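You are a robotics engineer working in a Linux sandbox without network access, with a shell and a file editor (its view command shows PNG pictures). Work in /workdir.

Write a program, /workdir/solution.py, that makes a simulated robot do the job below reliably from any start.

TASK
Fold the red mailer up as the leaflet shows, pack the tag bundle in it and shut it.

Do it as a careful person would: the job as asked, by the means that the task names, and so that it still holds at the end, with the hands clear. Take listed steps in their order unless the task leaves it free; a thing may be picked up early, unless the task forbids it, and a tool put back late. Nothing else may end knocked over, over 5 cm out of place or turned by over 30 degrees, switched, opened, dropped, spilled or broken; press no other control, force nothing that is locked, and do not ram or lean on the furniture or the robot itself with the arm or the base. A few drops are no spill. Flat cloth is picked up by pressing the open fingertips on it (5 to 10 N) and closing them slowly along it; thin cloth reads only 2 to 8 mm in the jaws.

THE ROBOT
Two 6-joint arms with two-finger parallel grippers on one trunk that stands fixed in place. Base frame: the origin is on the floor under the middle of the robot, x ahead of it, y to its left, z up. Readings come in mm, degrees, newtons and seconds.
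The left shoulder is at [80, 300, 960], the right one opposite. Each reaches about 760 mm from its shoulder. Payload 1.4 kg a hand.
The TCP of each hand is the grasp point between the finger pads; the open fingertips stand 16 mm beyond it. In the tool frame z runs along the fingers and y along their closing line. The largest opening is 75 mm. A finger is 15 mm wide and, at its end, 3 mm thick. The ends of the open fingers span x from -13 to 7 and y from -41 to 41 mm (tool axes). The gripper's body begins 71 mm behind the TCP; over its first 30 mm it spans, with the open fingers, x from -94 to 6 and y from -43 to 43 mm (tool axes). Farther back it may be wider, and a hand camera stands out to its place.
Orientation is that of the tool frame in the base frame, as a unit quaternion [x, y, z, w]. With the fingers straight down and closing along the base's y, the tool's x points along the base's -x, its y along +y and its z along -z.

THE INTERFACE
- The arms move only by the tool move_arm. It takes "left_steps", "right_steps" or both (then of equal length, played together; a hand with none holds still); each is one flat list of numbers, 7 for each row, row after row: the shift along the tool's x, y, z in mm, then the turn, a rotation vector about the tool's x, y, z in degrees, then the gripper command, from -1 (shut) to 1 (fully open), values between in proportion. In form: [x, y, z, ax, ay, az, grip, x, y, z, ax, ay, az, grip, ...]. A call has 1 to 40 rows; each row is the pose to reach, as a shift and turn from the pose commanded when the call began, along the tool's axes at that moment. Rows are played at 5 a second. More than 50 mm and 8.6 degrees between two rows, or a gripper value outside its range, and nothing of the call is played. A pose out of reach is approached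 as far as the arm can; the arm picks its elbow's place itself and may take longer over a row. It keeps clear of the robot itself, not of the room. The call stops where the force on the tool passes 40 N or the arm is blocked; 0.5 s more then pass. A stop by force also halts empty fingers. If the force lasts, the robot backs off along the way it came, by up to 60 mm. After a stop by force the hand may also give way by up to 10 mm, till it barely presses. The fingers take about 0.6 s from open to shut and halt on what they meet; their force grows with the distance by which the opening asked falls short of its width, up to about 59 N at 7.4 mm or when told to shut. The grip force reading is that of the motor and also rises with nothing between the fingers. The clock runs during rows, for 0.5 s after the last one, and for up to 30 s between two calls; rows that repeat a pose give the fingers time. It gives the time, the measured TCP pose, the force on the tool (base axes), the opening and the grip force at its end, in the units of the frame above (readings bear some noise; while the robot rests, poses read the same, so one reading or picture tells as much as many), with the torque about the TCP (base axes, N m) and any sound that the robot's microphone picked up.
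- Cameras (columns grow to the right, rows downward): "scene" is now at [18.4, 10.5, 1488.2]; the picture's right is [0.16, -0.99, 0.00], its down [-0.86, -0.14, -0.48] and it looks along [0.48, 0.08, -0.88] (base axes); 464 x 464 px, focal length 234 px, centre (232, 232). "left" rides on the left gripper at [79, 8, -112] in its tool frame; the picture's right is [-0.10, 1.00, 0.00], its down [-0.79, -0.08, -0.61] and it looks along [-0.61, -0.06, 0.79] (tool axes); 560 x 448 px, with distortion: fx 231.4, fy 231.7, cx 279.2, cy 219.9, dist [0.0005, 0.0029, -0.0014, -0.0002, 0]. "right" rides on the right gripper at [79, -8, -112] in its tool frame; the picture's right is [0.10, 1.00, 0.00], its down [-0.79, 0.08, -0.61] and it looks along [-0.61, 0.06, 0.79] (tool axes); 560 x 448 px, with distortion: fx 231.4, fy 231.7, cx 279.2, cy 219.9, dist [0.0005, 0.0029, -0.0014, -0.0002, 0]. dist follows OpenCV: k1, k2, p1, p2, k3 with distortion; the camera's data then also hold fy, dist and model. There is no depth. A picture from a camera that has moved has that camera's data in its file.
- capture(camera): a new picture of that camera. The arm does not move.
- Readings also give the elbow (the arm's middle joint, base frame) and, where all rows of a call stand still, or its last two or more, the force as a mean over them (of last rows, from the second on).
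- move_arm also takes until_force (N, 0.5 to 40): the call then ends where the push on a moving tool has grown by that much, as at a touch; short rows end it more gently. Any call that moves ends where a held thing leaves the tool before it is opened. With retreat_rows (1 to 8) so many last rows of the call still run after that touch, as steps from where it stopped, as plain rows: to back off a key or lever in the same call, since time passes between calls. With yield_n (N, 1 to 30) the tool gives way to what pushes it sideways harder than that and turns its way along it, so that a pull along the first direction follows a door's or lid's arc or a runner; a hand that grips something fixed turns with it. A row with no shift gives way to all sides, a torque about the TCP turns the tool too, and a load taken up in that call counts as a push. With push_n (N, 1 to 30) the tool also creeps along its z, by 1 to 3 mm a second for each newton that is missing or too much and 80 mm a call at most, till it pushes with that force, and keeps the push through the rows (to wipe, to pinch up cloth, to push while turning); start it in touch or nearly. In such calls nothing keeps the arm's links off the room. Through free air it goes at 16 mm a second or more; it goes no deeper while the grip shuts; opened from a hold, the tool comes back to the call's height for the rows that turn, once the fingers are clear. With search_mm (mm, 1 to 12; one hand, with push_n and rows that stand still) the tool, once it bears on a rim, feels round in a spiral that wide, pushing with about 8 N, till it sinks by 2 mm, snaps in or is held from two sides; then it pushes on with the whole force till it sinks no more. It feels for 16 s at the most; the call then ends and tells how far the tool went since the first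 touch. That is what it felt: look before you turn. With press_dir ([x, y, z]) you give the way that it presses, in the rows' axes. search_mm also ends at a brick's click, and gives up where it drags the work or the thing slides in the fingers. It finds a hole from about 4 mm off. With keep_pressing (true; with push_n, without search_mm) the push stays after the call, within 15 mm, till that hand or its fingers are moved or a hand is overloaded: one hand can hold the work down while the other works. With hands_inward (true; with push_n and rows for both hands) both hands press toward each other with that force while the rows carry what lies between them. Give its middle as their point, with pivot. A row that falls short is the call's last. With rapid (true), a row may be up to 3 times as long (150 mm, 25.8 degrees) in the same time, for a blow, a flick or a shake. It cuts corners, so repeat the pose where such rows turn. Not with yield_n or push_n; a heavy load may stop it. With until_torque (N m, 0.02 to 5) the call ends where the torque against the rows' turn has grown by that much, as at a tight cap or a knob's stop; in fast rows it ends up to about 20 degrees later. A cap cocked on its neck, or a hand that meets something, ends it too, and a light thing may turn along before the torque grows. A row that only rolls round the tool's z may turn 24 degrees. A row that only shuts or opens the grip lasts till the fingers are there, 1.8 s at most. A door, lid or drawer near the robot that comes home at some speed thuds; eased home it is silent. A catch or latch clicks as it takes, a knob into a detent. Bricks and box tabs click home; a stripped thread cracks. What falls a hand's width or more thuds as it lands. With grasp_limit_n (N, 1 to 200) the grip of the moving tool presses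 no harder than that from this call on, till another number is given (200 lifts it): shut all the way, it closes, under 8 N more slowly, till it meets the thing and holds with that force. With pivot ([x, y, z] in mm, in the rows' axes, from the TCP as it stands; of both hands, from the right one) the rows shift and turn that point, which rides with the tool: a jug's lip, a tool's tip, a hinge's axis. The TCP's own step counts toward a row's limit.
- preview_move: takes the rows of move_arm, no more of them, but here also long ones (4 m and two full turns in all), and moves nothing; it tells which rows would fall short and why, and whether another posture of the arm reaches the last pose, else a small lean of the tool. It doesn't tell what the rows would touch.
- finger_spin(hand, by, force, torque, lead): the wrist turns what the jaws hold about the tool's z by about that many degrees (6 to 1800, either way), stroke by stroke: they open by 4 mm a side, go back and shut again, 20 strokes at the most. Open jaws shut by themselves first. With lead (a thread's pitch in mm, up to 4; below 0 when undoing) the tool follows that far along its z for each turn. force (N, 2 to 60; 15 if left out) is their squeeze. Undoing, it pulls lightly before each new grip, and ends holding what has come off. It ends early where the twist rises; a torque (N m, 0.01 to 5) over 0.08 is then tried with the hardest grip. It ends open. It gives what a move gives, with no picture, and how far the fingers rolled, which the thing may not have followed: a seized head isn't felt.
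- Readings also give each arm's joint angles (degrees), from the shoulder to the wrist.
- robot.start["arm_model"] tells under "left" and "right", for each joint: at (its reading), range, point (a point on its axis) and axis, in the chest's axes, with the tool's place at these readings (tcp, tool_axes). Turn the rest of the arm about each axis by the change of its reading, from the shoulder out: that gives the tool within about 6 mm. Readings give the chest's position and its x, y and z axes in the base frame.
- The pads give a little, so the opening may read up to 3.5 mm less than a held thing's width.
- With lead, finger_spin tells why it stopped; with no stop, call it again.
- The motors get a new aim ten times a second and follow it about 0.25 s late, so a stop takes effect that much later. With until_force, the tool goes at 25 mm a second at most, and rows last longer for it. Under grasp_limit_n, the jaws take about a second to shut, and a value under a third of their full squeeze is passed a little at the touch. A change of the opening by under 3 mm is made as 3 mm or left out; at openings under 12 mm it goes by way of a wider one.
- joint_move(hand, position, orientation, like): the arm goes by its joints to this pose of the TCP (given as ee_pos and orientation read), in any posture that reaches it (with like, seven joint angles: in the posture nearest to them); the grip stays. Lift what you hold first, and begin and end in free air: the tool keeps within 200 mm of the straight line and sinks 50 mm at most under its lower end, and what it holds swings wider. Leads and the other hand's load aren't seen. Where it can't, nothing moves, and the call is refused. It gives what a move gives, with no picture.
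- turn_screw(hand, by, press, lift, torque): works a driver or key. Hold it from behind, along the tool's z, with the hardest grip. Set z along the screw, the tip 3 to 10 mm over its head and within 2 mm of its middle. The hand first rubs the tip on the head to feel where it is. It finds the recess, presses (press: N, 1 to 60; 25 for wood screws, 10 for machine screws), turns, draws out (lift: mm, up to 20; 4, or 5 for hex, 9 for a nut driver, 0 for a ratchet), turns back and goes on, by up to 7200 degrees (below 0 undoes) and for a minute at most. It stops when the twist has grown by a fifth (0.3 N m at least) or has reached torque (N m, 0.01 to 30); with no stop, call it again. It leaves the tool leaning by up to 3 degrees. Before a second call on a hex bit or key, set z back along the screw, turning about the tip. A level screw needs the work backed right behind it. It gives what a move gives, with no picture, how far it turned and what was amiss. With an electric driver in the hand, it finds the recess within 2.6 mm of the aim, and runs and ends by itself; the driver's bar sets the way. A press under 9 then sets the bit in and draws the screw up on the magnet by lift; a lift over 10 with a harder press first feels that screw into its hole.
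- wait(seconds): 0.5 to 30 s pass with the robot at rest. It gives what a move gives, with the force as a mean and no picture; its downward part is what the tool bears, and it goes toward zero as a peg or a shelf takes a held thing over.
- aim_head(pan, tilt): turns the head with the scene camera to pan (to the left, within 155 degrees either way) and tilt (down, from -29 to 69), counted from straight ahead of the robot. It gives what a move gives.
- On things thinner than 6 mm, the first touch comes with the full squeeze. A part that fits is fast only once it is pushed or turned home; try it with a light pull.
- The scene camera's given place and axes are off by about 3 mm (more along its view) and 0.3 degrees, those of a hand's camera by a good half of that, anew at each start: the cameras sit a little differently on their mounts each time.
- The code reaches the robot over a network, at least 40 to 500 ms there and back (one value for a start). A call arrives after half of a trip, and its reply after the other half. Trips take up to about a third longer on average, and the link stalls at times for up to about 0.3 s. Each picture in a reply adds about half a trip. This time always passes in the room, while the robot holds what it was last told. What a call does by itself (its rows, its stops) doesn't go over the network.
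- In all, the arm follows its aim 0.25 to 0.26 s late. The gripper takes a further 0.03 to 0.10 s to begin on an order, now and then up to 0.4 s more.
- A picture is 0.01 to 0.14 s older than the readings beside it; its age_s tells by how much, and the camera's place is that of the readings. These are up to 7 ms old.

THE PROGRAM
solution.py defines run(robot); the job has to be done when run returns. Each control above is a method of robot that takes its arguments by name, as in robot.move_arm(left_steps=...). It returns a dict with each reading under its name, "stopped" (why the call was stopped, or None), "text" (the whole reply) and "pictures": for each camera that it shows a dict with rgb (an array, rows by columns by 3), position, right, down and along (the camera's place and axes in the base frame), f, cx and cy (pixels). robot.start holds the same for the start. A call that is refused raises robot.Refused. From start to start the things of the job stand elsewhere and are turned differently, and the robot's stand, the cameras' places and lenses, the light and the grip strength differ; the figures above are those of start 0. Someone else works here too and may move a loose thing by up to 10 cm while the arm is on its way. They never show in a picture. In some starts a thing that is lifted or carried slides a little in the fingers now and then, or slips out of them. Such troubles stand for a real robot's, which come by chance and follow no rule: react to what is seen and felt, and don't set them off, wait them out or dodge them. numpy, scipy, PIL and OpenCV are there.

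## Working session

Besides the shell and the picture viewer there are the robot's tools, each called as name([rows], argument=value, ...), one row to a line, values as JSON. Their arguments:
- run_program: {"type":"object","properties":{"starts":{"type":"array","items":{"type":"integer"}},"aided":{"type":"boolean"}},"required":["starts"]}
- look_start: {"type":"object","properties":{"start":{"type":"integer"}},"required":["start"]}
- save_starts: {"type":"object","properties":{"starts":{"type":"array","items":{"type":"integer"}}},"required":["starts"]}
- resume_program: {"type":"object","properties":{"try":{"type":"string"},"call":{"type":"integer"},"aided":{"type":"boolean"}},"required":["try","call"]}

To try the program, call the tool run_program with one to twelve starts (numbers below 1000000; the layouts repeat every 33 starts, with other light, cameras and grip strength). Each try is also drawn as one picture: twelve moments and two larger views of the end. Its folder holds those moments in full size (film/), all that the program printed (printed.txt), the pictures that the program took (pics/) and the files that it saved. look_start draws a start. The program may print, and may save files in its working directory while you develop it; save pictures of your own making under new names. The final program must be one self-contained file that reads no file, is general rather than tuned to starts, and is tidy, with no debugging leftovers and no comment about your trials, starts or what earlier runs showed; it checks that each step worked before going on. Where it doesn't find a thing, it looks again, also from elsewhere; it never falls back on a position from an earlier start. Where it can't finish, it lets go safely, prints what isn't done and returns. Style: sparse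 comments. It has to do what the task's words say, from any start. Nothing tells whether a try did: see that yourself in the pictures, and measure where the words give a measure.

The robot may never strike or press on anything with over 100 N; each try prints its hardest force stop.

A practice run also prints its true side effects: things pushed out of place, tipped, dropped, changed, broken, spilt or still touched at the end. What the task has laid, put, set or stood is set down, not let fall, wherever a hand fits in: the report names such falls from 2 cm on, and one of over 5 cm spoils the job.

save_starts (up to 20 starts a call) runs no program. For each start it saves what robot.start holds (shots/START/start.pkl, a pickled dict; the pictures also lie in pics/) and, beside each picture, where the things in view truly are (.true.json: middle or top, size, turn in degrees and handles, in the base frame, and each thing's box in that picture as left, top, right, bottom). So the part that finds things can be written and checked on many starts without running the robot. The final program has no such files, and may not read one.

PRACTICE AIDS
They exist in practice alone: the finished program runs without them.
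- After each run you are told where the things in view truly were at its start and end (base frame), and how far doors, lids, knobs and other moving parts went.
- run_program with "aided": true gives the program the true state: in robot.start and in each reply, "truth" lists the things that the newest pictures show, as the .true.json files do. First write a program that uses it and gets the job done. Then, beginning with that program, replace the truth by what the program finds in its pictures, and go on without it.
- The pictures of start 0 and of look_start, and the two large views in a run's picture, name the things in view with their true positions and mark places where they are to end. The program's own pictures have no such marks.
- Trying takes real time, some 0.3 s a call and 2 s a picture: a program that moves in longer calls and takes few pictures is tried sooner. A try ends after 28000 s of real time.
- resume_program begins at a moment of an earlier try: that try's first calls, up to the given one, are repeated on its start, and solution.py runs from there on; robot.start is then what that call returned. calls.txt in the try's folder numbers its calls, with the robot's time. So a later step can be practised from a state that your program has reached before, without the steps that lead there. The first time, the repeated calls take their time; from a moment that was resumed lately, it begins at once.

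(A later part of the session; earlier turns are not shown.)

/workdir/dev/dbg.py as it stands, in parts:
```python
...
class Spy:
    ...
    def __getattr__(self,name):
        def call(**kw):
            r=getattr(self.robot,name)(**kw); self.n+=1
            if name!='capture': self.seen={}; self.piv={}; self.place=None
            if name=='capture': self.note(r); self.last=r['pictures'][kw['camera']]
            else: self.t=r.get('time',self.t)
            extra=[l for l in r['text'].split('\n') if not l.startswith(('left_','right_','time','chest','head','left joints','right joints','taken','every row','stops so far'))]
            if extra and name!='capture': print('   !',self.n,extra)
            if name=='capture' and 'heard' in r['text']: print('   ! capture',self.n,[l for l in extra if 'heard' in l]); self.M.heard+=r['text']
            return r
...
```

```bash
cd /workdir && sed -n 300,580p dev/k_job.py
```

```text
        self.go('left', *[grip(self.box, width=26)] * 3)
        self.release('left')
        self.see(place=(12, 12, 10))

    # ------------------------------------------------------------ ears

    def ear_push(self, s, wall, angle, share=1.0):
        box, name, t = self.box, (wall + ' ear', s), 1 if wall == 'back' else -1
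        bent = box.but({name: angle, wall: np.interp(angle, (0, 110, 160), (box.angles[wall], 58, 45))})
        p, turn = bent.at(s * (EAR + 29), t * (WALL + 15), -4, name), np.interp(angle, (0, 90, 160), (-10, 0, 35))
        p += bent.way(0, t, 0, wall) * max(TABLE + 9 - p[2], 0) / sin(bent.angles[wall])
        R = facing(WORKER[s], p, box.way(-s * cos(turn) * sin(38), t * sin(turn) * sin(38), -cos(38)), box.way(-s, 0))
        return Aim(p, R, SHUT, share * moment('ear', angle) / 29 * bent.way(0, 0, 1, name), vec(1, 0, 16))

    def ears(self, s):
        hand = WORKER[s]
        self.centre_box()
        self.hold(OTHER[hand], [self.ear_push(s, wall, a) for wall in WALLS for a in (-25, 60, 110, 160)], [self.box], [(-s * 10, 0), (-s * 25, 0)])
        self.see()
        for wall in WALLS:
            name, push = (wall + ' ear', s), partial(self.ear_push, s, wall)
            self.loose.add(name)
            for dwell in (10, 25, 40):
                first = self.box.angles[name] - 25
                if first > 60:
                    break
                self.travel(hand, push(first, 0).shifted(-40 * push(first).R[:, 2]))
                self.go(hand, push(first, 0), speed=70)
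                self.play({hand: [push(a) for a in np.arange(first + 10, 162, 9)] + [push(162)] * dwell + [push(a, 0) for a in range(150, 60, -14)]})
                self.let_go(hand, 50)
                self.see({name: 88, wall: 55}, {})
        self.release(OTHER[hand])

    # ------------------------------------------------------------ side walls

    def side_lean(self, s, lean):
        return self.box.R @ spin([0, s * lean, 0]) @ spin([28, 0, 0]) @ frame(-UP, (0, -1, 0))

    def side_edge(self, s, angle):
        box, R = self.box, self.side_lean(s, 4)
        return (Aim(box.at(s * (131 + 47 * cos(angle)), -22, 47 * sin(angle) + 0.2), R, 40, tip=pad(R, box.way(s, 0), 40) + (6, 0, 0)),
                box.way(-s * cos(angle), 0, -sin(angle)))

    def side_push(self, s, outer, over, lean=0, width=SHUT, reach=23, share=1.0):
        """One finger on the inner wall, which is turned by over against the outer wall."""
        box = self.box
        bent = box.but(side_angles(s, outer, over / 2, over / 2))
        p, R = bent.at(s * (INNER + reach), -6, 0, ('inner', s)), self.side_lean(s, lean)
        arms = [box.local(p) - box.local(bent.at(s * u, 0, 0.8, on)) for u, on in ((SIDE, 'bottom'), (130, ('top', s)))]
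        force = np.linalg.solve([(-a[2], s * a[0]) for a in arms], [moment('outer', outer), moment('top', over / 2)])
        force *= share * min(1, 4.5 / max(np.linalg.norm(force), 1e-6))
        tip = pad(R, box.way(-s, 0), width + np.interp(outer + over, (170, 200), (5.6, 0))) + (5, 0, 0)
        return Aim(p, R, width, box.way(s * force[0], 0, force[1]), tip)

    def lift_side(self, s):
        for _ in range(6):
            if self.box.at(s * END, 0, 0, ('inner', s))[2] > TABLE + 11 or self.box.angles['outer', s] > 30:
                return
            self.go(WORKER[s], *self.pry(WORKER[s], partial(self.side_edge, s), np.arange(4, 77, 6), lambda a: 4), speed=60)
            self.see(side_angles(s, 0, 17, 3), side_angles(s, 0, 0, 0))
        raise Trouble("a side doesn't lift")

    def roll_side(self, s, held, ease):
        hand, way, push = WORKER[s], self.box.way, partial(self.side_push, s)
        if self.box.angles['outer', s] < 75:
            under = push(0, 25, 50, share=0)
            self.travel(hand, under.shifted(way(s * 45, 0, 25)))
            self.go(hand, under.shifted(way(s * 30, 0)), under, push(10, 42, 50, share=0.5), push(35, 50, 45), push(50, 54, 35),
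                    push(65, 60, 22, 25), push(80, 66, 10, 45), push(90, 75, 0, 56, 30), speed=45)
        else:
            self.travel(hand, push(90, 75, 0, 56, 30, 0).shifted(UP * 20))
        if 'front' in self.loose:
            # walls that lean in would prop the top strip
            front, back = (self.box.angles[wall] for wall in WALLS)
            over = np.clip(max(front, back) - 88, 0, 3) + ease
            self.press_walls(held, OTHER[hand], 1.6 * over, np.clip((back - front) / 2, -3, 3), 17 - 2.5 * over)
        self.go(hand, *[push(*x, 32) for x in ((88, 105, -5, 56), (88, 130, -12, 54), (90, 152, -20, 42))], speed=45)
        self.peek()  #D

    def press_walls(self, held, hand, wider, aside, force):
        self.go(hand, *[held.but(width=max(held.width + wider, SHUT), push=self.box.way(0, aside, -force))] * 3, speed=30)
        self.peek()  #D

    def lock_side(self, s, held):
        """Pinches the doubled wall and slides down it till the tab drops into its slot; whether it has."""
        hand, R = WORKER[s], self.side_lean(s, -20)

        def pinch(u, z, width=None):
            gap = (SIDE + CARD / 2 - u) * cos(20) + (48.6 - z) * sin(20)
            return Aim(self.box.at(s * u, -6, z), R, gap if width is None else width, tip=pad(R, self.box.way(-s, 0), gap) + (5, 0, 0))
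        self.heard, shut = '', pinch(75.2, 22.5, SHUT)
        self.go(hand, pinch(62, 19), pinch(62, 19), speed=40)
        self.go(hand, pinch(68, 20.5, SHUT), *[shut] * 4, grasp_limit_n=30)
        self.peek()  #D
        for squeeze, down in ((5, 12), (18, 21)):
            if 'click' not in self.heard:
                self.go(hand, shut, shut, shut.shifted(-UP * down), speed=15, grasp_limit_n=squeeze)
                self.peek()  #D
            # it only takes while the front and back walls are square
            for press in ((0, 0, 17), (-3, 0, 20), (-3, 4, 20), (-3, -4, 20), (6, 0, 9), (0, 0, 14), (-7, 0, 23)):
                if 'click' not in self.heard and 'front' in self.loose:
                    self.press_walls(held, OTHER[hand], *press)
        self.go(hand, shut.shifted(-UP * 5), *[shut.shifted(-UP * 5, width=34)] * 3, grasp_limit_n=200)
        self.go(hand, shut.shifted(UP * 35, width=34), shut.shifted(self.box.way(s * 25, 0, 60), width=34), speed=90)
        return 'click' in self.heard

    def tab_shows(self, s):
        """Whether the holding hand's camera sees a side's white tab out of its slot."""
        view = self.look(WORKER[-s])
        sweep = np.array([self.box.at(s * u, v, z) for u, z in ((72, 3), (48, 3), (28, 30), (36, 40)) for v in (-7, 7)])
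        green = view.rgb[..., 1][view.paint([sweep]) > view.hidden]
        return len(green) < 100 or (green > 1.7 * np.median(green) + 30).sum() > 6

    def side(self, s):
        self.centre_box()
        self.loose |= set(side_angles(s, 0, 0, 0))
        push = partial(self.side_push, s)
        if 'front' in self.loose:
            self.raise_walls(-s)
        else:
            self.steady(-s, [self.side_edge(s, 76)[0], push(90, 75, 0, 56, 30), push(90, 152, -20, 42, 32), push(90, 180, -20, 12, 25)])
        held = self.arms[WORKER[-s]].aim
        done = dict.fromkeys([*side_angles(s, 0, 0, 0), ('front ear', s), ('back ear', s), *WALLS], 90)
        self.lift_side(s)
        for ease in (0, 1, -1):
            self.roll_side(s, held, ease)
            self.box = self.box.but(done)
            if not self.lock_side(s, held):
                self.press_walls(held, WORKER[-s], 0, 0, 17)
                tab = self.tab_shows(s)
                if self.see({}, side_angles(s, 88, 55, 85), side_angles(s, 60, 50, 60)).angles['outer', s] < 84 or tab:
                    continue
            self.box, self.loose = self.box.but(done), self.loose - set(done)
            return self.release(WORKER[-s])
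        raise Trouble("a side wall's tab doesn't go into its slot")

    # ------------------------------------------------------------ lid

    def wing_tilt(self, s, turn):
        return self.box.R @ spin([0, 0, -s * turn]) @ frame((-s * sin(50), 0, -cos(50)), (s, 0, 0))

    def wing_grip(self, s, angle, width=SHUT):
        p = self.box.but({'lid': 0, ('wing', s): angle}).at(s * (WING + 16), LID + 48, CARD / 2, ('wing', s))
        return Aim(p, self.wing_tilt(s, angle), width, tip=vec(-5, 0, 16))

    def wing_squeeze(self, s, angle, lid=0, behind=0, reach=23):
        """The front finger on the wing, the other one behind the lid."""
        box = self.box.but({'lid': 0})
        p, R = box.but({('wing', s): angle, 'lid': lid}).at(s * (WING + reach), LID + 52, 0, ('wing', s)), self.wing_tilt(s, 0)
        width = box.local(p, 'lid')[2] + behind
        tip = pad(R, box.way(0, -1), width + np.interp(angle, (70, 110), (5.6, 0))) - (6, 0, 0)
        return Aim(p, R, width, box.way(-s * np.interp(angle, (60, 100, 140), (0, 3.5, 0)), 0), tip)

    def turn_wing(self, s):
        hand, grip, way = WORKER[s], partial(self.wing_grip, s), self.box.way
        start = grip(0, 60).shifted(way(0, 8))
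        self.travel(hand, start.shifted(way(s * 45, 0, 15)))
        self.go(hand, start, grip(0, 30), *[grip(0)] * 3, speed=80, grasp_limit_n=25)
        self.play({hand: [grip(a) for a in np.linspace(5, 116, 23)]})
        self.pause(6)
        self.play({hand: [grip(a) for a in np.linspace(109, 66, 7)] + [grip(66, 16)] * 2})
        self.go(hand, grip(66, 16).shifted(way(s * 22, -30, 10)), speed=80)
        self.go(hand, self.wing_squeeze(s, 60, 0, 40).shifted(way(s * 45, -6, 5)))

    def squeeze_wing(self, s, most):
        hand, squeeze, way = WORKER[s], partial(self.wing_squeeze, s), self.box.way
        first, lid = min(self.box.angles['wing', s], 70), self.box.angles['lid']
        start = squeeze(first, lid, 40, 27)
        self.travel(hand, start.shifted(way(s * 45, -6, 5)))
        self.go(hand, start.shifted(way(s * 12, 0)), speed=80)
        self.go(hand, squeeze(80, lid, 40, 26), squeeze(95, lid / 2 - 4, 38, 24), squeeze(115, -13, 36), squeeze(128, -8, 15),
                squeeze(142), squeeze(most), squeeze(most), speed=45, grasp_limit_n=25)
        self.pause(4)
        self.peek()  #D
        loose = squeeze(most).about(POINT).but(width=62).shifted(way(0, -17))
        self.go(hand, loose, loose.shifted(way(s * 75, 0, 15)), speed=60)

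    def wing(self, s):
        name, grip = ('wing', s), partial(self.wing_grip, s)
        self.centre_box()
        self.loose.add(name)
        self.steady(-s, [grip(0), grip(60), grip(115), self.wing_squeeze(s, 165)])
        for most in (159, 159, 164, 169, 174):
            self.turn_wing(s) if self.box.angles[name] < 40 else self.squeeze_wing(s, most)
            # a wing that stands out more would jam on the side wall
            if self.see(*({name: a, 'lid': -3} for a in (88, 62, 0))).angles[name] > 84.5:
                self.loose.remove(name)
                return self.release(WORKER[-s])
        raise Trouble("a wing doesn't stay folded")

    def tuck_grip(self, lid, tuck, width=SHUT):
        box = self.box.but({'lid': lid, 'tuck': tuck})
        return Aim(box.at(-25, TUCK + 12, CARD / 2, 'tuck'), frame(box.way(0, -1, 0, 'tuck'), box.way(-1, 0)), width)

    def tuck_squeeze(self, lid, tuck, tilt=8, behind=0, reach=28, force=0):
        """One finger on the tuck flap, the other behind or on the lid."""
        box = self.box.but({'lid': lid, 'tuck': tuck})
        lean = np.interp(self.bench_place[0], (410, 480), (16, 25))
        p, R = box.at(-12, TUCK + reach, 0, 'tuck'), box.R @ spin([tilt, 0, 0]) @ frame((sin(lean), 0, -cos(lean)), (-1, 0, 0))
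        width = box.local(p, 'lid')[2] / cos(lid - tilt) + behind
        tip = pad(R, box.way(0, -1), width + np.interp(tuck + lid - tilt, (70, 110), (5.6, 0))) + (6, 0, 0)
        return Aim(p, R, width, unit(box.at(-12, LID, 0, 'lid') - p) * force, tip)

    def lid_press(self, lid, tilt, width, force):
        R = self.tuck_squeeze(lid, 90, tilt).R
        return Aim(self.box.but({'lid': lid}).at(-12, TUCK - 26, 0, 'lid'), R, width, -UP * force, pad(R, self.box.way(0, 1), width) + (6, 0, 0))

    def fold_tuck(self):
        hand, grip = 'left', self.tuck_grip
        starts = {tilt: grip(0, tilt, 70).shifted(self.box.way(0, 11 + tilt / 3)) for tilt in range(8, 33, 6)}
        tilt = choose(starts, lambda tilt: self.room(hand, [starts[tilt].shifted(UP * 45)]), 4)
        self.travel(hand, starts[tilt].shifted(UP * 45))
        self.go(hand, starts[tilt], grip(4, tilt, 30), *[grip(4, tilt)] * 3, speed=80, grasp_limit_n=25)
        self.play({hand: [grip(4 - 22 * t, tilt + (100 - tilt) * t) for t in np.linspace(0.05, 1, 20)]
                   + [grip(-18 + 14 * t, 100 - 48 * t) for t in np.linspace(0.15, 1, 7)] + [grip(-4, 52, 24)] * 2})
        self.go(hand, grip(-4, 52, 24).shifted(-grip(-4, 52).R[:, 2] * 40), speed=80)
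        self.see({'lid': -8, 'tuck': 50}, {'lid': -8})

    def bend_tuck(self):
        """Takes the tuck flap and the upright lid between the fingers, and bends the flap in."""
        hand, grip, squeeze = 'left', self.tuck_grip, self.tuck_squeeze
        self.centre_box()
        self.steady(1, [grip(4, 8), grip(-7, 50), grip(-18, 100), squeeze(15, 64, 0, 25), squeeze(0, 165)])
        for _ in range(3):
            if self.box.angles['tuck'] < 35:
                self.fold_tuck()
        start = squeeze(self.box.angles['lid'] - 3, 50, 8, 25, 31)
        self.travel(hand, start.shifted(self.box.way(0, 8, 20)))
        self.go(hand, start.shifted(self.box.way(0, 4, 4)), squeeze(8, 54, 4, 25, 30, 0.5), squeeze(16, 64, -2, 20, 29, 1),
                squeeze(20, 80, -8, 15, force=2), squeeze(22, 95, -8, 6, force=3), squeeze(22, 106, -8, force=3), squeeze(24, 112, -8),
                speed=45, grasp_limit_n=40)
        self.peek()  #D
        self.let_go('right')
        return 24

    def retake_tuck(self):
        """The same for a lid that stands half open."""
        lid, tuck = self.box.angles['lid'], min(self.box.angles['tuck'], 100)
        start = self.tuck_squeeze(lid, tuck, lid - 40, 22, 30)
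        self.travel('left', start.shifted(-45 * start.R[:, 2]))
        self.go('left', start.shifted(-3 * start.R[:, 2]), speed=45)
        self.go('left', *[self.tuck_squeeze(lid, a, lid - 40 + 8 * t, 10 - 10 * t) for t, a in zip((0, 0.5, 1, 1), (*np.linspace(tuck, 112, 3), 112))],
                speed=30, grasp_limit_n=40)
        self.pause(1)
        self.peek()  #D
        return lid

    def lid(self):
        hand, press = 'left', self.lid_press
        self.loose |= {'lid', 'tuck'}
        if self.box.angles['lid'] < 68:
            first = self.bend_tuck() if self.box.angles['lid'] < 12 else self.retake_tuck()
            self.play({hand: [self.tuck_squeeze(a, 112, a - 32) for a in np.linspace(first, 75, int(75 - first) // 4 + 2)[1:]]})
            self.peek()  #D
            self.go(hand, press(75, 25, 42, 2), speed=45)
        else:
            self.travel(hand, press(50, 5, 52, 0))
        self.go(hand, press(78, 5, 52, 3), speed=45)
        self.go(hand, press(89, 0, 56, 5), press(93, 0, 56, 10), press(93, 0, 56, 10), speed=30)
        self.peek()  #D
        self.box = self.box.but({'lid': 91, 'tuck': 88})
        self.park('right')
        # a crease that is held for a while springs back less
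        self.pause(8)
        self.let_go(hand, 110)
        self.inspect_lid()

    def inspect_lid(self):
        """Looks at the lid from above, then from the side."""
        outcomes = [{'lid': lid, 'tuck': tuck} for lid, tuck in ((90, 88), (72, 75), (50, 60), (15, 60))]
        box = self.see(*outcomes, place=(15, 15, 8))
        self.park()
        self.travel('right', self.wing_squeeze(1, 60, 0, 40).but(p=box.at(150, 0, 75)))
        if self.see(*outcomes).angles['lid'] > 84:
            self.loose -= {'lid', 'tuck'}
        self.park('right')
```

```bash
cd /workdir && cut -c1-220 runs/100_start23/out.txt | grep -v alongs | head -70; echo ------; cut -c1-260 runs/100_start29/out.txt | grep -v alongs | tail -70
```

```text
== 0 finding the things call 0 t=0 cpu=0
 3 stock [ 497.   231.7 -138.9] [-3.1  2.   0. ] table 366 -166 510 [732.  -2.]
   3 bundle [673. -81. 135.] 0.8 [-1.9  1.   2. ] ([678.0, -84.0, 751.0], 0)
 4 calibrate s [ 497.  232. -139.] e[ 0.4 -0.1 -0. ] 0.94/306 
   sights  l0.99/187/11 l0.95/178/20 l0.95/214/14 r0.97/284/12 r1.00/280/16 r1.00/266/17 s0.93/304/5 cost 14.5 n 82 shift [ 3.5 -3.7 -0.2]
 20 stock [ 500.9  227.9 -139.1] [ 0.8 -1.8 -0.2] table 370 -170 504 [734.  -6.]
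   20 bundle [676. -86. 135.] 0.8 [-2.8 -0.2  2.2] ([678.0, -84.0, 751.0], 0)
   22 bundle [678. -86. 132.] 0.77 [-0.8 -0.2 -0.8] ([678.0, -84.0, 751.0], 0)
 27 clear_bundle s [ 500.  228. -139.] e[-0.6  0.   0. ] 0.94/307 
   28 bundle [675. -86. 132.] 0.79 [-3.8 -0.2 -0.8] ([678.0, -84.0, 751.0], 0)
   30 bundle [674. -88. 132.] 0.77 [-4.8 -2.2 -0.8] ([678.0, -84.0, 751.0], 0)
 35 clear_bundle s [ 500.  228. -139.] e[-1.  -0.1  0. ] 0.92/302 
   36 bundle [676. -86. 135.] 0.79 [-2.8 -0.2  2.2] ([678.0, -84.0, 751.0], 0)
   38 bundle [675. -87. 132.] 0.77 [-3.8 -1.2 -0.8] ([678.0, -84.0, 751.0], 0)
 43 clear_bundle s [ 501.  228. -139.] e[-0.3 -0.2  0. ] 0.93/303 
   44 bundle [676. -86. 135.] 0.8 [-2.8 -0.2  2.2] ([678.0, -84.0, 751.0], 0)
 49 bring_blank slr [ 502.  228. -139.] e[1.1 0.6 0.2] 0.89/473 
 55 bring_blank slr [475. 194. -97.] e[0.6 0.6 0.1] 0.97/619 
 60 bring_blank slr [475. 194. -97.] e[0.6 0.8 0.2] 0.96/554 
 66 bring_blank slr [450. 174. -63.] e[1.1 0.4 0.2] 0.91/487 
 71 bring_blank slr [450. 174. -63.] e[0.9 0.4 0.1] 0.91/496 
 77 bring_blank slr [428. 153. -31.] e[0.7 1.2 0.1] 0.87/462 
 82 bring_blank slr [428. 154. -31.] e[0.7 1.8 0.2] 0.85/434 
 88 bring_blank slr [413. 129.  -7.] e[0.6 1.2 0.1] 0.85/405 
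 93 bring_blank slr [413. 129.  -7.] e[0.5 1.2 0.2] 0.85/424 
 99 bring_blank slr [425. 116.  -0.] e[0.7 1.6 0.2] 0.82/383 
 102 calibrate s [424. 114.  -0.] e[ 0.5 -0.   0.4] 0.73/239 
   sights  l0.63/156/1 l0.99/254/3 l0.85/173/2 l0.90/163/2 l0.94/244/3 r0.91/193/1 r0.94/205/2 r0.96/217/1 r0.94/273/1 r0.87/194/1 s0.76/249/10 cost 57.5 n 142 shift [ 3.4 -5.4 -0.2 -0.3 -0.5 -0.1]
 126 stock [424.  113.9  -0.4] [ 1.  -2.3  0. ] table 370 -172 504 [734.  -8.]
   126 bundle [676. -88. 135.] 0.79 [-3.  -1.7  2. ] ([678.0, -84.0, 751.0], 0)
   128 bundle [679. -89. 132.] 0.77 [ 0.  -2.7 -1. ] ([678.0, -84.0, 751.0], 0)
 133 clear_bundle s [424. 114.  -0.] e[-0.1 -0.1 -0. ] 0.73/237 
   134 bundle [676. -87. 135.] 0.79 [-3.  -0.7  2. ] ([678.0, -84.0, 751.0], 0)
   136 bundle [677. -90. 132.] 0.77 [-2.  -3.7 -1. ] ([678.0, -84.0, 751.0], 0)
 141 clear_bundle s [424. 114.  -0.] e[-0.3  0.1 -0. ] 0.76/247 
   142 bundle [676. -88. 135.] 0.79 [-3.  -1.7  2. ] ([678.0, -84.0, 751.0], 0)
   144 bundle [677. -89. 132.] 0.77 [-2.  -2.7 -1. ] ([678.0, -84.0, 751.0], 0)
 149 clear_bundle s [425. 114.  -1.] e[ 0.9  0.1 -0.2] 0.75/244 
   150 bundle [675. -87. 132.] 0.79 [-4.  -0.7 -1. ] ([678.0, -84.0, 751.0], 0)
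== 1 back wall call 150 t=271 cpu=24
 153 hold sr [424. 113.  -0.] e[-0.  -1.1 -0.1] 0.81/364 back=-0 lid=-0
 157 back_wall sr [424. 113.   0.] e[ 0.1 -1.3  0.4] 0.83/316 back=2 lid=-2
 168 lift_lid slr [424. 113.  -1.] e[-0.5 -1.3 -0.2] 0.84/391 back=7 lid=8
 175 lift_lid slr [424. 113.  -1.] e[-0.2 -2.  -0.1] 0.81/258 back=51 lid=33
 179 pinch_lid slr [425. 114.  -1.] e[ 0.2 -1.   0.1] 0.82/279 back=53 lid=35
 185 back_wall slr [425. 114.  -0.] e[ 1.  -0.3  0.1] 0.85/292 back=86 lid=-6
 191 drag_by_lid sl [449. 105. -89.] e[ 0.4 -0.7 -0.2] 0.84/275 back=100 lid=-7 tilt2
 194 drag_by_lid sl [444. 105. -90.] e[ 0.7 -1.  -0.2] 0.85/281 back=100 lid=-6
 198 hold slr [444. 105. -90.] e[ 0.4 -1.1 -0.3] 0.88/446 back=100 lid=-10
 205 attempt s [444. 106. -90.] e[ 0.3 -0.7  0.1] 0.91/294 back=65? lid=-14?
== 2 front wall call 205 t=358 cpu=27
 208 hold sr [443. 106. -90.] e[-0.5 -0.2 -0. ] 0.94/414 front=2 back=65 lid=-13
 212 front_wall sr [443. 106. -90.] e[-0.7 -0.6 -0.1] 0.92/339 front=1 back=62 lid=-14
 219 front_wall slr [448. 107. -93.] e[-0.4 -1.3 -0.4] 0.90/409 front=74 back=61 lid=-14
 227 attempt s [424.  78. -90.] e[ 0.1 -0.1 -0.2] 0.97/366 front=71? back=58? lid=-12?
== 3 left ears call 227 t=404 cpu=29
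 230 hold sr [425.  77. -90.] e[ 0.4 -0.7 -0.2] 0.94/512 front=69 back=60 lid=-13
 234 ears sr [424.  78. -90.] e[-0.2 -0.1 -0.2] 0.96/465 front=69 back=60 lid=-15
 241 ears slr [425.  78. -90.] e[ 1.1 -0.   0.1] 0.73/411 front=52 back=62 lid=-16 Lfe=89
 248 ears slr [425.  77. -90.] e[ 0.7 -0.6  0. ] 0.71/465 front=52 back=49 lid=-16 Lfe=90 Lbe=88
 252 attempt s [425.  78. -90.] e[ 0.1 -1.  -0.2] 0.94/314 front=53? back=48? lid=-16? Lfe=94 Lbe=89?
== 4 right ears call 252 t=451 cpu=30
 255 hold sl [423.  77. -90.] e[-1.7 -1.2 -0.1] 0.84/461 front=56 back=47 lid=-14 Lfe=94 Lbe=88
 259 ears sl [426.  78. -90.] e[ 0.6 -0.3 -0.2] 0.89/438 front=53 back=47 lid=-14 Lfe=90 Lbe=88
 266 ears slr [426.  77. -90.] e[ 0.7 -1.2 -0.2] 0.91/536 front=58 back=47 lid=-14 Lfe=90 Lbe=88 Rfe=93
 273 ears slr [426.  78. -90.] e[ 0.6 -0.1 -0.2] 0.93/623 front=58 back=47 lid=-14 Lfe=90 Lbe=88 Rfe=93 Rbe=91
 277 attempt s [426.  78. -90.] e[-0.   0.5 -0.4] 0.95/330 front=59? back=48? lid=-15? Lfe=90 Lbe=90? Rfe=93? Rbe=89?
== 5 right side wall call 277 t=495 cpu=32
 280 raise_walls sl [426.  77. -90.] e[ 0.5 -0.5 -0.2] 0.94/449 front=58 back=48 lid=-15 Lfe=90 Lbe=89 Ro=0 Rt=-3? Ri=3? Rfe=91 Rbe=90
 284 raise_walls sl [425.  78. -90.] e[-1.4  0.  -0.1] 0.91/374 front=71 back=67 lid=-18 Lfe=90 Lbe=89 Ro=3 Rt=-9? Ri=5? Rfe=87/92 Rbe=90
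------
 436 wing slr [423.  70. -87.] e[ 1.6 -0.5 -0.2] 0.86/624 lid=-6 Rw=67
   ! 437 ['stops so far: 1, the hardest at 40 N']
   ! 438 ['stops so far: 1, the hardest at 40 N']
   ! 439 ['stops so far: 1, the hardest at 40 N']
   ! 440 ['stops so far: 1, the hardest at 40 N']
   ! 441 ['stops so far: 1, the hardest at 40 N']
 444 wing slr [424.  71. -87.] e[ 2.  -0.4 -0.2] 0.88/533 lid=-7 Rw=90
   ! 445 ['stops so far: 1, the hardest at 40 N']
   ! 446 ['stops so far: 1, the hardest at 40 N']
   ! 447 ['stops so far: 1, the hardest at 40 N']
 448 attempt s [422.  71. -87.] e[ 0.3  0.3 -0.2] 0.97/324 lid=-7?
== 9 left wing call 448 t=906 cpu=33
   ! 449 ['stops so far: 1, the hardest at 40 N']
 451 steady sr [422.  70. -87.] e[ 0.7 -1.1 -0.2] 0.94/427 lid=-6 Lw=0?
   ! 452 ['stops so far: 1, the hardest at 40 N']
 454 steady sr [422.  71. -87.] e[ 0.  -0.7 -0.2] 0.93/398 lid=-7 Lw=-1?
   ! 455 ['stops so far: 1, the hardest at 40 N']
   ! 456 ['stops so far: 1, the hardest at 40 N']
   ! 457 ['stops so far: 1, the hardest at 40 N']
   ! 458 ['stops so far: 1, the hardest at 40 N']
   ! 459 ['stops so far: 1, the hardest at 40 N']
   ! 460 ['stops so far: 1, the hardest at 40 N']
   ! 461 ['stops so far: 1, the hardest at 40 N']
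 464 wing slr [423.  73. -86.] e[ 1.3  1.4 -0.1] 0.94/622 lid=-7 Lw=67
   ! 465 ['stops so far: 1, the hardest at 40 N']
   ! 466 ['stops so far: 1, the hardest at 40 N']
   ! 467 ['stops so far: 1, the hardest at 40 N']
   ! 468 ['stops so far: 1, the hardest at 40 N']
   ! 469 ['stops so far: 1, the hardest at 40 N']
 472 wing slr [423.  72. -87.] e[ 1.3  0.9 -0.1] 0.92/579 lid=-7 Lw=90
   ! 473 ['stops so far: 1, the hardest at 40 N']
   ! 474 ['stops so far: 1, the hardest at 40 N']
   ! 475 ['stops so far: 1, the hardest at 40 N']
 476 attempt s [422.  71. -87.] e[ 0.   0.6 -0.4] 0.99/316 lid=-7?
== 10 shutting the lid call 476 t=974 cpu=35
   ! 477 ['stops so far: 1, the hardest at 40 N']
 479 steady sr [422.  70. -87.] e[ 0.1 -1.  -0.3] 0.97/436 lid=-6 tuck=3
   ! 480 ['stops so far: 1, the hardest at 40 N']
 482 steady sr [422.  71. -87.] e[ 0.1 -0.3 -0.3] 0.95/423 lid=-7 tuck=1
   ! 483 ['stops so far: 1, the hardest at 40 N']
   ! 484 ['stops so far: 1, the hardest at 40 N']
   ! 485 ['stops so far: 1, the hardest at 40 N']
   ! 486 ['stops so far: 1, the hardest at 40 N']
 489 fold_tuck slr [422.  71. -87.] e[-0.2 -0.3 -0.3] 0.89/459 lid=-4 tuck=48
   ! 490 ['stops so far: 1, the hardest at 40 N']
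   ! 491 ['stops so far: 1, the hardest at 40 N']
   ! 492 ['stops so far: 1, the hardest at 40 N']
   ! 493 ['stops so far: 1, the hardest at 40 N']
   ! 494 ['stops so far: 1, the hardest at 40 N']
   ! 495 ['stops so far: 1, the hardest at 40 N']
   ! 496 ['stops so far: 1, the hardest at 40 N']
   ! 497 ['stops so far: 1, the hardest at 40 N']
   ! 498 ['stops so far: 1, the hardest at 40 N']
   ! 499 ['stops so far: 1, the hardest at 40 N']
 501 inspect_lid sl [363.  66.  96.] e[  1.3  -0.8 179.9] 0.79/426 lid=23/11 tuck=52/82 Rt=90/97 Ri=90/83 Rw=89/70
   ! 502 ['stops so far: 1, the hardest at 40 N']
Trouble: the right arm doesn't reach
    502 play:629 < travel:832 < inspect_lid:1903 < lid:1896 < attempt:1966 [-94.5 201.6 130.6  92.8  21.3  59.1  62.4  -8.1 210.6]
 503 attempt s [363.  67.  96.] e[   1.2    0.5 -180. ] 0.86/245 lid=46? tuck=68?
Trouble: the left arm doesn't reach
    503 play:629 < travel:832 < retake_tuck:1870 < lid:1882 < attempt:1966 [-15.7 420.3 257.9 354.5 154.7 267.5 140.7  28.6 234.6]
 504 attempt s [363.  67.  96.] e[   1.2    0.6 -180. ] 0.85/245 lid=46? tuck=69?
Trouble: the left arm doesn't reach
    504 play:629 < travel:832 < retake_tuck:1870 < lid:1882 < attempt:1966 [-15.6 420.7 258.3 354.9 154.7 267.4 140.5  28.6 234.4]
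 505 attempt s [363.  67.  96.] e[   1.2    0.6 -180. ] 0.86/246 lid=47? tuck=69?
Trouble: the left arm doesn't reach
    505 play:629 < travel:832 < retake_tuck:1870 < lid:1882 < attempt:1966 [-15.5 421.6 259.8 355.8 154.8 267.3 140.   28.6 233.5]
 506 attempt s [363.  67.  96.] e[   1.2    0.6 -179.9] 0.86/246 lid=47? tuck=68?
Not done: shutting the lid
== end call 506 t=1044 cpu=38
```

```bash
cd /workdir && cat dev/zst.py; cat dev/b_model.py | sed -n 1,134p
```

```text
import sys,pickle; sys.path.insert(0,'/workdir'); sys.path.insert(0,'/workdir/dev')
from dry import *
np.set_printoptions(precision=1, suppress=True, linewidth=200)
def state(path):
    i=int(path.split('start')[1].split('/')[0])%33; M=Dry(Fake(i)); M.i=i; M.log=[]; M.low={}; M.name=''; st=pickle.load(open(path,'rb'))
    for h,(cal,sent,aim) in st['arms'].items():
        a=M.arms[h]; a.cal=cal; a.sent=sent; a.aim=Aim(**aim); p,R=fk(h,sent)[:2]; M.robot.r[h+'_ee_pos']=p; M.robot.r[h+'_orientation']=Rotation.from_matrix(R).as_quat(); a.read(M.robot.r)
    M.box=Mailer(*st['box']); M.bundle=None if st['bundle'] is None else Bundle(st['bundle']); M.table=Table(*st['table']); vars(M).update(st['more']); return M


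# ---------------------------------------------------------------- the mailer
# Its frame: origin on the table under the middle of the bottom, u along the box, v toward the lid, z up.

CARD = 1.6
SIDE, TOP, INNER, END = 80.8, 127.8, 132.55, 178.0
WALL, RIM, LID, TUCK, TIP = 46.0, 92.7, 93.1, 182.7, 223.9
EAR, WING = 78.4, 72.4


def both_sides(half):
    return half + [(-u, v) for u, v in half[::-1] if u]


def build_panels():
    """name: (parent, point on the crease, its direction, outline when flat)."""
    notch = [(0, -82), (5.5, -83.4), (9.3, -87), (10.8, -RIM)]
    ear = [(EAR, 47.8), (116, 47.8), (120.1, 52), (120.1, 75.3), (95.2, 90.2), (EAR, 91.2)]
    wing = [(WING, 95), (81.4, 96.7), (92.4, 104.8), (102.8, 118.1), (111.2, 132.9), (111.2, 164.2), (WING, 177.8)]
    tuck = [(68.3, TUCK), (68.3, 203.4), (66, 213), (57.6, 221.2), (48.5, TIP)]
    panels = {
        'bottom': (None, None, None, both_sides([(SIDE, -WALL), (SIDE, WALL)])),
        'front': ('bottom', (0, -WALL), (-1, 0), both_sides(notch + [(EAR, -RIM), (EAR, -WALL)])),
        'back': ('bottom', (0, WALL), (1, 0), both_sides([(EAR, WALL), (EAR, LID)])),
        'lid': ('back', (0, LID), (1, 0), both_sides([(WING, LID), (WING, TUCK)])),
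        'tuck': ('lid', (0, TUCK), (1, 0), both_sides(tuck)),
    }
    for s in (-1, 1):
        for name, parent, u, outline in (
                ('outer', 'bottom', SIDE, [(SIDE, -46.4), (TOP, -46.4), (TOP, 46.4), (SIDE, 46.4)]),
                ('top', ('outer', s), TOP, [(TOP, -43.8), (INNER, -43.5), (INNER, 43.5), (TOP, 43.8)]),
                ('inner', ('top', s), INNER, [(INNER, -43.5), (END, -40.7), (END, 40.7), (INNER, 43.5)]),
                ('front ear', 'front', EAR, [(u, -v) for u, v in ear[::-1]]),
                ('back ear', 'back', EAR, ear),
                ('wing', 'lid', WING, wing)):
            panels[name, s] = (parent, (s * u, 0), (0, -s), [(s * u, v) for u, v in outline[::s]])
    return panels


PANELS = build_panels()
CREASES = [name for name in PANELS if name != 'bottom']


class Mailer:
    """Where the mailer stands and how far each crease is folded."""

    def __init__(self, place, angles=None):
        self.place = np.array(place, float)  # x, y, turn of u
        self.angles = {**dict.fromkeys(CREASES, 0.0), **(angles or {})}
        self.R = spin([0, 0, self.place[2]])
        self.origin = vec(self.place[0], self.place[1], TABLE)
        self.poses = {'bottom': (self.R, self.origin)}

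    def but(self, angles):
        return Mailer(self.place, {**self.angles, **angles})

    def at_place(self, place):
        return Mailer(place, self.angles)

    def pose(self, name):
        if name not in self.poses:
            parent, at, axis, _ = PANELS[name]
            R, t = self.pose(parent)
            Q, at = spin(vec(*axis, 0) * self.angles[name]), vec(*at, CARD / 2)
            self.poses[name] = R @ Q, t + R @ (at - Q @ at)
        return self.poses[name]

    def at(self, u, v, z=0.0, on='bottom'):
        R, t = self.pose(on)
        return t + R @ vec(u, v, z)

    def way(self, u, v, z=0.0, on='bottom'):
        return self.pose(on)[0] @ vec(u, v, z)

    def local(self, p, on='bottom'):
        R, t = self.pose(on)
        return (p - t) @ R

    def corners(self, name):
        R, t = self.pose(name)
        return OUTLINES[name] @ R.T + t


OUTLINES = {name: np.array([(u, v, CARD / 2) for u, v in panel[3]]) for name, panel in PANELS.items()}


def panel_grid(outline, step=11):
    low, high = outline.min(0), outline.max(0)
    inner = [(u, v, CARD / 2) for u in np.arange(low[0] + 2, high[0], step) for v in np.arange(low[1] + 2, high[1], step)
             if cv2.pointPolygonTest(outline[:, :2].astype(np.float32), (u, v), False) > 0]
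    rim = [a + (b - a) * t for a, b in zip(outline, np.roll(outline, -1, axis=0))
           for t in np.linspace(0, 1, int(np.linalg.norm(b - a) / step) + 1, endpoint=False)]
    return np.array(inner + rim)


GRIDS = {name: panel_grid(outline) for name, outline in OUTLINES.items()}


def card_points(box, skip=(), only=PANELS):
    return np.vstack([GRIDS[name] @ box.pose(name)[0].T + box.pose(name)[1] for name in only if name not in skip])


class Bundle:
    SIZE = vec(105, 55, 22)

    def __init__(self, place, match=1.0):
        self.place, self.match = np.array(place, float), match  # x, y, turn of its long side
        self.R, self.origin = spin([0, 0, self.place[2]]), vec(*self.place[:2], TABLE)

    def like(self, other):
        """The same, with its turn counted so that it is nearest to another's."""
        return Bundle((*self.place[:2], other.place[2] + (self.place[2] - other.place[2] + 90) % 180 - 90))

    def points(self):
        grid = np.mgrid[-0.5:0.5:9j, -0.5:0.5:5j, 0:1:3j].reshape(3, -1).T
        return grid * self.SIZE @ self.R.T + self.origin

    def gap(self, points):
        """How far the nearest of some points is from it, seen from above."""
        beyond = np.abs((points - self.origin) @ self.R)[:, :2] - self.SIZE[:2] / 2
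        return (np.linalg.norm(np.maximum(beyond, 0), axis=1) + np.minimum(beyond.max(1), 0)).min()


class Table:
    def __init__(self, front, right, left, leaflet):
        self.front, self.right, self.left, self.leaflet = front, right, left, leaflet

    def margin(self, p):
        return min(p[0] - self.front, p[1] - self.right, self.left - p[1])

    def leaflet_gap(self, points):
        height = points[:, 2] - TABLE
        return np.max([self.leaflet[0] + 0.35 * height - points[:, 0], self.leaflet[1] - points[:, 1], height - 320], axis=0).min()
```

```bash
cd /workdir && sed -i "s/'stops so far'))\]/'stops so far'))]/" dev/dbg.py; cut -c1-240 runs/100_start29/out.txt | grep -v "stops so far: 1, the hardest at 40 N'\]$" | sed -n '/== 3/,/== 8/p'; grep -n "stopped\|! " runs/100_start29/out.txt | grep -v "\['stops so far: 1, the hardest at 40 N'\]" | cut -c1-260; sed -n '/== 7/,$p' runs/100_start23/out.txt | cut -c1-200
```

```text
== 3 left ears call 225 t=442 cpu=17
 228 hold sr [408.  75. -90.] e[-0.2 -0.  -0.1] 0.89/466 front=76/68 back=62 lid=-13
 232 ears sr [409.  75. -90.] e[0.5 0.1 0. ] 0.88/439 front=68 back=63 lid=-14
 239 ears slr [408.  75. -90.] e[ 0.3 -0.1  0.1] 0.74/417 front=53 back=64 lid=-15 Lfe=90
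 246 ears slr [409.  75. -90.] e[ 0.6 -0.1  0.1] 0.75/474 front=53 back=51 lid=-15 Lfe=91 Lbe=88
 250 attempt s [409.  75. -90.] e[ 0.2 -0.3 -0.1] 0.85/283 front=53? back=50? lid=-16? Lfe=95 Lbe=90
== 4 right ears call 250 t=496 cpu=18
 253 hold sl [407.  74. -90.] e[-1.2 -0.5 -0. ] 0.71/393 front=57/52 back=50 lid=-13 Lfe=95 Lbe=89
 257 ears sl [409.  74. -90.] e[ 0.8 -0.5 -0.1] 0.78/382 front=54 back=51 lid=-16 Lfe=93 Lbe=89
 264 ears slr [409.  74. -90.] e[ 0.6 -0.5 -0.1] 0.80/471 front=57 back=50 lid=-15 Lfe=93 Lbe=89 Rfe=90
   ! 266 ['stops so far: 1, the hardest at 40 N', 'stopped in row 3 (right hand): the force on the tool passed its limit at 40 N (the readings are from after the stop); the commanded pose is now the measured one']
Trouble: the arm stopped: stopped in row 3 (right hand): the force on the tool passed its limit at 40 N (the readings are from after the stop); the commanded pose is now the measured one
    266 take:659 < play:644 < together:681 < go:671 < ears:1658 < attempt:1966 [ 14.8 147.3  90.1  95.2 200.6 205.3  36.6  13.2 104.1]
 272 attempt s [410.  74. -90.] e[ 0.4 -0.3 -0.1] 0.84/270 front=58? back=51? lid=-16? Lfe=94 Lbe=90 Rfe=21? Rbe=-7?
 275 hold sl [412.  69. -89.] e[ 2.6 -4.9  0.4] 0.72/303 front=58 back=50 lid=-13 Lfe=94 Lbe=88 Rfe=32/88 Rbe=-0
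 279 ears sl [411.  73. -90.] e[ 1.4 -0.9 -0.2] 0.79/376 front=57 back=51 lid=-15 Lfe=92 Lbe=89 Rfe=39/88 Rbe=-2
 286 ears slr [410.  73. -90.] e[ 0.5 -0.7 -0.2] 0.79/468 front=57 back=50 lid=-14 Lfe=93 Lbe=89 Rfe=96 Rbe=-1
 293 ears slr [410.  73. -90.] e[ 0.7 -0.6 -0.1] 0.82/544 front=57 back=48 lid=-14 Lfe=92 Lbe=89 Rfe=95 Rbe=93
 297 attempt s [410.  74. -90.] e[ 0.5 -0.4 -0.1] 0.83/295 front=57? back=50? lid=-16? Lfe=93 Lbe=90 Rfe=95? Rbe=93?
== 5 right side wall call 297 t=592 cpu=21
 300 raise_walls sl [413.  72. -90.] e[ 3.4 -2.1 -0.3] 0.77/395 front=56 back=48 lid=-13 Lfe=93 Lbe=89 Ro=-0 Rt=-3? Ri=6? Rfe=96 Rbe=90
 304 raise_walls sl [404.  71. -81.] e[7.7 5.  0.1] 0.58/265 front=66/56 back=60/49 lid=10/-16 Lfe=93 Lbe=89 Ro=-24/0 Rt=12? Ri=15? Rfe=96 Rbe=79/91 tilt16
    alongs [70.3 -4.8] [-64.6  43.1  36.9] 47.0
   ! 305 ['stops so far: 1, the hardest at 40 N', 'stopped in row 3 (left hand): the held thing left the tool; the commanded pose is now the measured one']
Trouble: the arm stopped: stopped in row 3 (left hand): the held thing left the tool; the commanded pose is now the measured one
    305 take:659 < play:644 < together:681 < go:671 < let_go:844 < raise_walls:1461 < side:1749 < attempt:1966 [ 21.4 613.2 429.3 497.2 146.  202.3  62.8  28.  177.4]
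 309 attempt s [430.  72. -77.] e[30.2 12.4  0.5] 0.60/222 front=64? back=107? lid=-19? Lfe=93/89 Lbe=97/85 Ro=83? Rt=90? Ri=90? Rfe=96? Rbe=66? tilt38
 312 centre_box sl [577.  62. 135.] e[ 177.1   37.9 -158.1] 0.14/73 front=70/57 back=109/50 lid=-29/-16 Lfe=89 Lbe=97/85 Ro=82/0 Rt=90/0 Ri=90? Rfe=96 Rbe=66/91 tilt19
Trouble: the mailer doesn't show as expected
    312 see:928 < confirm:935 < centre_box:1628 < side:1745 < attempt:1966 [ 20.5 382.1 220.8 321.3  89.8 115.9  67.6  25.  236.4]
 315 attempt s [434.  45. -66.] e[29.5 18.4  0.8] 0.62/243 front=65? back=105? lid=-22? Lfe=93 Lbe=97? Ro=88? Rt=90? Ri=90? Rfe=96? Rbe=66? tilt38
 318 centre_box sl [409.  33. -66.] e[11.3 12.7 -0.7] 0.22/54 front=68/57 back=96/49 lid=-32/-16 Lfe=93 Lbe=97/85 Ro=88/0 Rt=90/0 Ri=90? Rfe=96 Rbe=66/90 tilt18
Trouble: the mailer doesn't show as expected
    318 see:928 < confirm:935 < centre_box:1628 < side:1745 < attempt:1966 [ 19.8 338.3 224.1 291.9  84.3 131.9  68.8  19.9 232.2]
 321 attempt s [392.  18. -66.] e[ 0.2  0.5 -0.4] 0.74/270 front=59? back=61? lid=-2? Lfe=93? Lbe=97? Ro=3? Rt=6? Ri=-10? Rfe=96? Rbe=91?
 324 centre_box sl [391.  18. -65.] e[-0.9  0.1  0.1] 0.55/227 front=60 back=50 lid=-2/-16 Lfe=93 Lbe=97/85 Ro=-0 Rt=7/0 Ri=-7? Rfe=99/94 Rbe=92
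 330 centre_box s [411.  72. -90.] e[ 0.5 -0.5 -0.1] 0.85/298 front=59? back=52? lid=-18? Lfe=94 Lbe=86? Ro=-0? Rt=9? Ri=-9? Rfe=99? Rbe=92?
 333 raise_walls sl [411.  71. -90.] e[ 0.2 -0.6 -0.1] 0.83/388 front=58 back=52 lid=-17 Lfe=94 Lbe=86 Ro=-0? Rt=5? Ri=-4? Rfe=95 Rbe=91
 337 raise_walls sl [410.  72. -90.] e[-0.6 -0.   0. ] 0.88/354 front=71 back=68 lid=-19 Lfe=94 Lbe=86 Ro=1 Rt=4? Ri=-5? Rfe=94 Rbe=91
    alongs [32.3 30.5] [-76.5   1.6  47.2] 48.6
 340 raise_walls sl [411.  72. -90.] e[ 0.   0.3 -0.2] 0.88/366 front=90 back=88 lid=-17 Lfe=94 Lbe=86 Ro=1 Rt=5? Ri=-5? Rfe=95 Rbe=91
    alongs [31.5 31.3] [-77.6   0.8  38.9] 19.8
 347 lift_side slr [412.  71. -90.] e[ 1.6 -0.9 -0.3] 0.91/523 front=90 back=87 lid=-17 Lfe=94 Lbe=96/86 Ro=-0 Rt=4/-1 Ri=-4 Rfe=102/94 Rbe=92
 354 lift_side slr [412.  71. -90.] e[ 1.8 -0.9 -0.2] 0.90/509 front=90 back=87 lid=-17 Lfe=94 Lbe=98/86 Ro=-1 Rt=10/6 Ri=-2 Rfe=107/94 Rbe=91
 361 lift_side slr [412.  71. -90.] e[ 1.6 -1.4 -0.2] 0.89/473 front=90 back=87 lid=-17 Lfe=94 Lbe=101/86 Ro=-1 Rt=23 Ri=2 Rfe=107/94 Rbe=92
 374 attempt s [411.  72. -90.] e[ 1.  -0.3  0. ] 0.95/338 lid=-18? Lfe=94 Lbe=89
== 6 left side wall call 374 t=744 cpu=28
 377 steady sr [411.  71. -90.] e[ 1.5 -0.8 -0.2] 0.93/411 lid=-18 Lo=1? Lt=-1? Li=-0? Lfe=108/93 Lbe=92/87
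 380 steady sr [411.  71. -90.] e[ 0.9 -0.7 -0.2] 0.89/351 lid=-19 Lo=-1? Lt=3? Li=-3? Lfe=110/93 Lbe=93/87
 387 lift_side slr [410.  72. -90.] e[0.4 0.1 0.1] 0.92/509 lid=-17? Lo=-1 Lt=9/4 Li=1 Lfe=105/93 Lbe=88
 394 lift_side slr [410.  72. -90.] e[0.2 0.2 0.1] 0.91/507 lid=-18? Lo=-1 Lt=20 Li=5 Lfe=99/93 Lbe=93/87
 406 attempt s [410.  72. -90.] e[0.1 0.2 0.2] 0.97/328 lid=-18?
== 7 packing the tag bundle call 406 t=807 cpu=30
   407 bundle [532. -94. -90.] 0.8 [-0.8 -1.9  0. ] ([532.0, -92.0, 751.0], 0)
   409 bundle [535. -95. -90.] 0.88 [ 2.2 -2.9  0. ] ([532.0, -92.0, 751.0], 0)
 414 carry_bundle sr [411.  72. -90.] e[ 1.2  0.4 -0.1] 0.89/444 lid=-18
 419 pack s [419.  71. -88.] e[-0.7  0.   0.2] 0.95/324 lid=-20?
   420 bundle [422.  73. -90.] 0.85 [-0.8 -0.9 -1. ] ([422.0, 74.0, 753.0], 0)
== 8 right wing call 420 t=839 cpu=32
57:   ! 266 ['stops so far: 1, the hardest at 40 N', 'stopped in row 3 (right hand): the force on the tool passed its limit at 40 N (the readings are from after the stop); the commanded pose is now the measured one']
58:Trouble: the arm stopped: stopped in row 3 (right hand): the force on the tool passed its limit at 40 N (the readings are from after the stop); the commanded pose is now the measured one
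92:   ! 305 ['stops so far: 1, the hardest at 40 N', 'stopped in row 3 (left hand): the held thing left the tool; the commanded pose is now the measured one']
93:Trouble: the arm stopped: stopped in row 3 (left hand): the held thing left the tool; the commanded pose is now the measured one
151:   ! 368 ['heard: click', 'stops so far: 1, the hardest at 40 N']
178:   ! 400 ['heard: click', 'stops so far: 1, the hardest at 40 N']
== 7 packing the tag bundle call 345 t=601 cpu=35
   346 bundle [676. -87. 135.] 0.79 [-3.  -0.7  2. ] ([678.0, -84.0, 751.0], 0)
   348 bundle [678.  -89.  133.5] 0.76 [-1.  -2.7  0.5] ([678.0, -84.0, 751.0], 0)
   353 bundle [675. -88. 135.] 0.79 [-4.  -1.7  2. ] ([678.0, -84.0, 751.0], 0)
   355 bundle [677.  -89.  133.5] 0.77 [-2.  -2.7  0.5] ([678.0, -84.0, 751.0], 0)
   360 bundle [676. -87. 135.] 0.79 [-3.  -0.7  2. ] ([678.0, -84.0, 751.0], 0)
   362 bundle [675.  -89.  133.5] 0.77 [-4.  -2.7  0.5] ([678.0, -84.0, 751.0], 0)
   367 bundle [675. -88. 132.] 0.79 [-4.  -1.7 -0. ] ([678.0, -84.0, 751.0], 0)
   369 bundle [677. -90. 132.] 0.77 [-2.  -3.7 -0. ] ([678.0, -84.0, 751.0], 0)
 374 pack s [426.  80. -90.] e[-0.5 -0.2 -0.4] 0.98/336 lid=-16?
   375 bundle [675. -88. 135.] 0.78 [-3.  -1.7  3. ] ([677.0, -84.0, 751.0], 0)
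   376 bundle [675. -88. 135.] 0.79 [-3.  -1.7  3. ] ([677.0, -84.0, 751.0], 0)
   378 bundle [677.  -90.  133.5] 0.77 [-1.  -3.7  1.5] ([677.0, -84.0, 751.0], 0)
   383 bundle [674. -88. 132.] 0.78 [-4.  -1.7 -0. ] ([677.0, -84.0, 751.0], 0)
   385 bundle [675. -89. 132.] 0.77 [-3.  -2.7 -0. ] ([677.0, -84.0, 751.0], 0)
   390 bundle [674. -88. 132.] 0.79 [-4.  -1.7 -0. ] ([677.0, -84.0, 751.0], 0)
   392 bundle [674. -89. 132.] 0.77 [-4.  -2.7 -0. ] ([677.0, -84.0, 751.0], 0)
   397 bundle [674. -87. 132.] 0.79 [-4.  -0.7 -0. ] ([677.0, -84.0, 751.0], 0)
   399 bundle [673. -90. 132.] 0.77 [-5.  -3.7 -0. ] ([677.0, -84.0, 751.0], 0)
 404 pack s [425.  80. -90.] e[-0.6 -0.  -0.4] 0.99/337 lid=-16?
   405 bundle [674. -87. 132.] 0.79 [-3.  -0.7 -0. ] ([676.0, -84.0, 751.0], 0)
   406 bundle [674. -88. 132.] 0.79 [-3.  -1.7 -0. ] ([676.0, -84.0, 751.0], 0)
   408 bundle [674. -89. 132.] 0.77 [-3.  -2.7 -0. ] ([676.0, -84.0, 751.0], 0)
   413 bundle [673. -88. 132.] 0.79 [-4.  -0.7 -0. ] ([676.0, -85.0, 751.0], 0)
   415 bundle [676. -89. 132.] 0.77 [-1.  -1.7 -0. ] ([676.0, -85.0, 751.0], 0)
   420 bundle [673. -88. 132.] 0.8 [-4.  -0.7 -0. ] ([676.0, -85.0, 751.0], 0)
   422 bundle [676. -90. 132.] 0.77 [-1.  -2.7 -0. ] ([676.0, -85.0, 751.0], 0)
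   427 bundle [673. -87. 132.] 0.79 [-4.   0.3 -0. ] ([676.0, -85.0, 751.0], 0)
   429 bundle [675. -89. 132.] 0.77 [-2.  -1.7 -0. ] ([676.0, -85.0, 751.0], 0)
 434 pack s [426.  80. -90.] e[-0.4 -0.1 -0.4] 0.98/336 lid=-16?
   435 bundle [673. -87. 132.] 0.79 [-3.   0.3  1. ] ([675.0, -85.0, 751.0], 0)
   436 bundle [673. -88. 132.] 0.79 [-3.  -0.7  1. ] ([675.0, -85.0, 751.0], 0)
   438 bundle [674. -89. 132.] 0.77 [-2.  -1.7  1. ] ([675.0, -85.0, 751.0], 0)
   443 bundle [673. -88. 132.] 0.79 [-3.  -0.7  1. ] ([675.0, -85.0, 751.0], 0)
   445 bundle [674. -90. 132.] 0.76 [-2.  -2.7  1. ] ([675.0, -85.0, 751.0], 0)
   450 bundle [672. -88. 132.] 0.79 [-4.  -0.7  1. ] ([675.0, -85.0, 751.0], 0)
   452 bundle [673. -89. 132.] 0.77 [-3.  -1.7  1. ] ([675.0, -85.0, 751.0], 0)
   457 bundle [672. -87. 132.] 0.79 [-3.   0.3  1. ] ([674.0, -85.0, 751.0], 0)
   459 bundle [673. -89. 132.] 0.78 [-2.  -1.7  1. ] ([674.0, -85.0, 751.0], 0)
 464 pack s [426.  80. -90.] e[-0.5 -0.2 -0.3] 0.98/336 lid=-16?
   465 bundle [671. -88. 132.] 0.79 [-4.  -0.7  1. ] ([674.0, -85.0, 751.0], 0)
Not done: packing the tag bundle, right wing, left wing, shutting the lid
== end call 465 t=907 cpu=52
```

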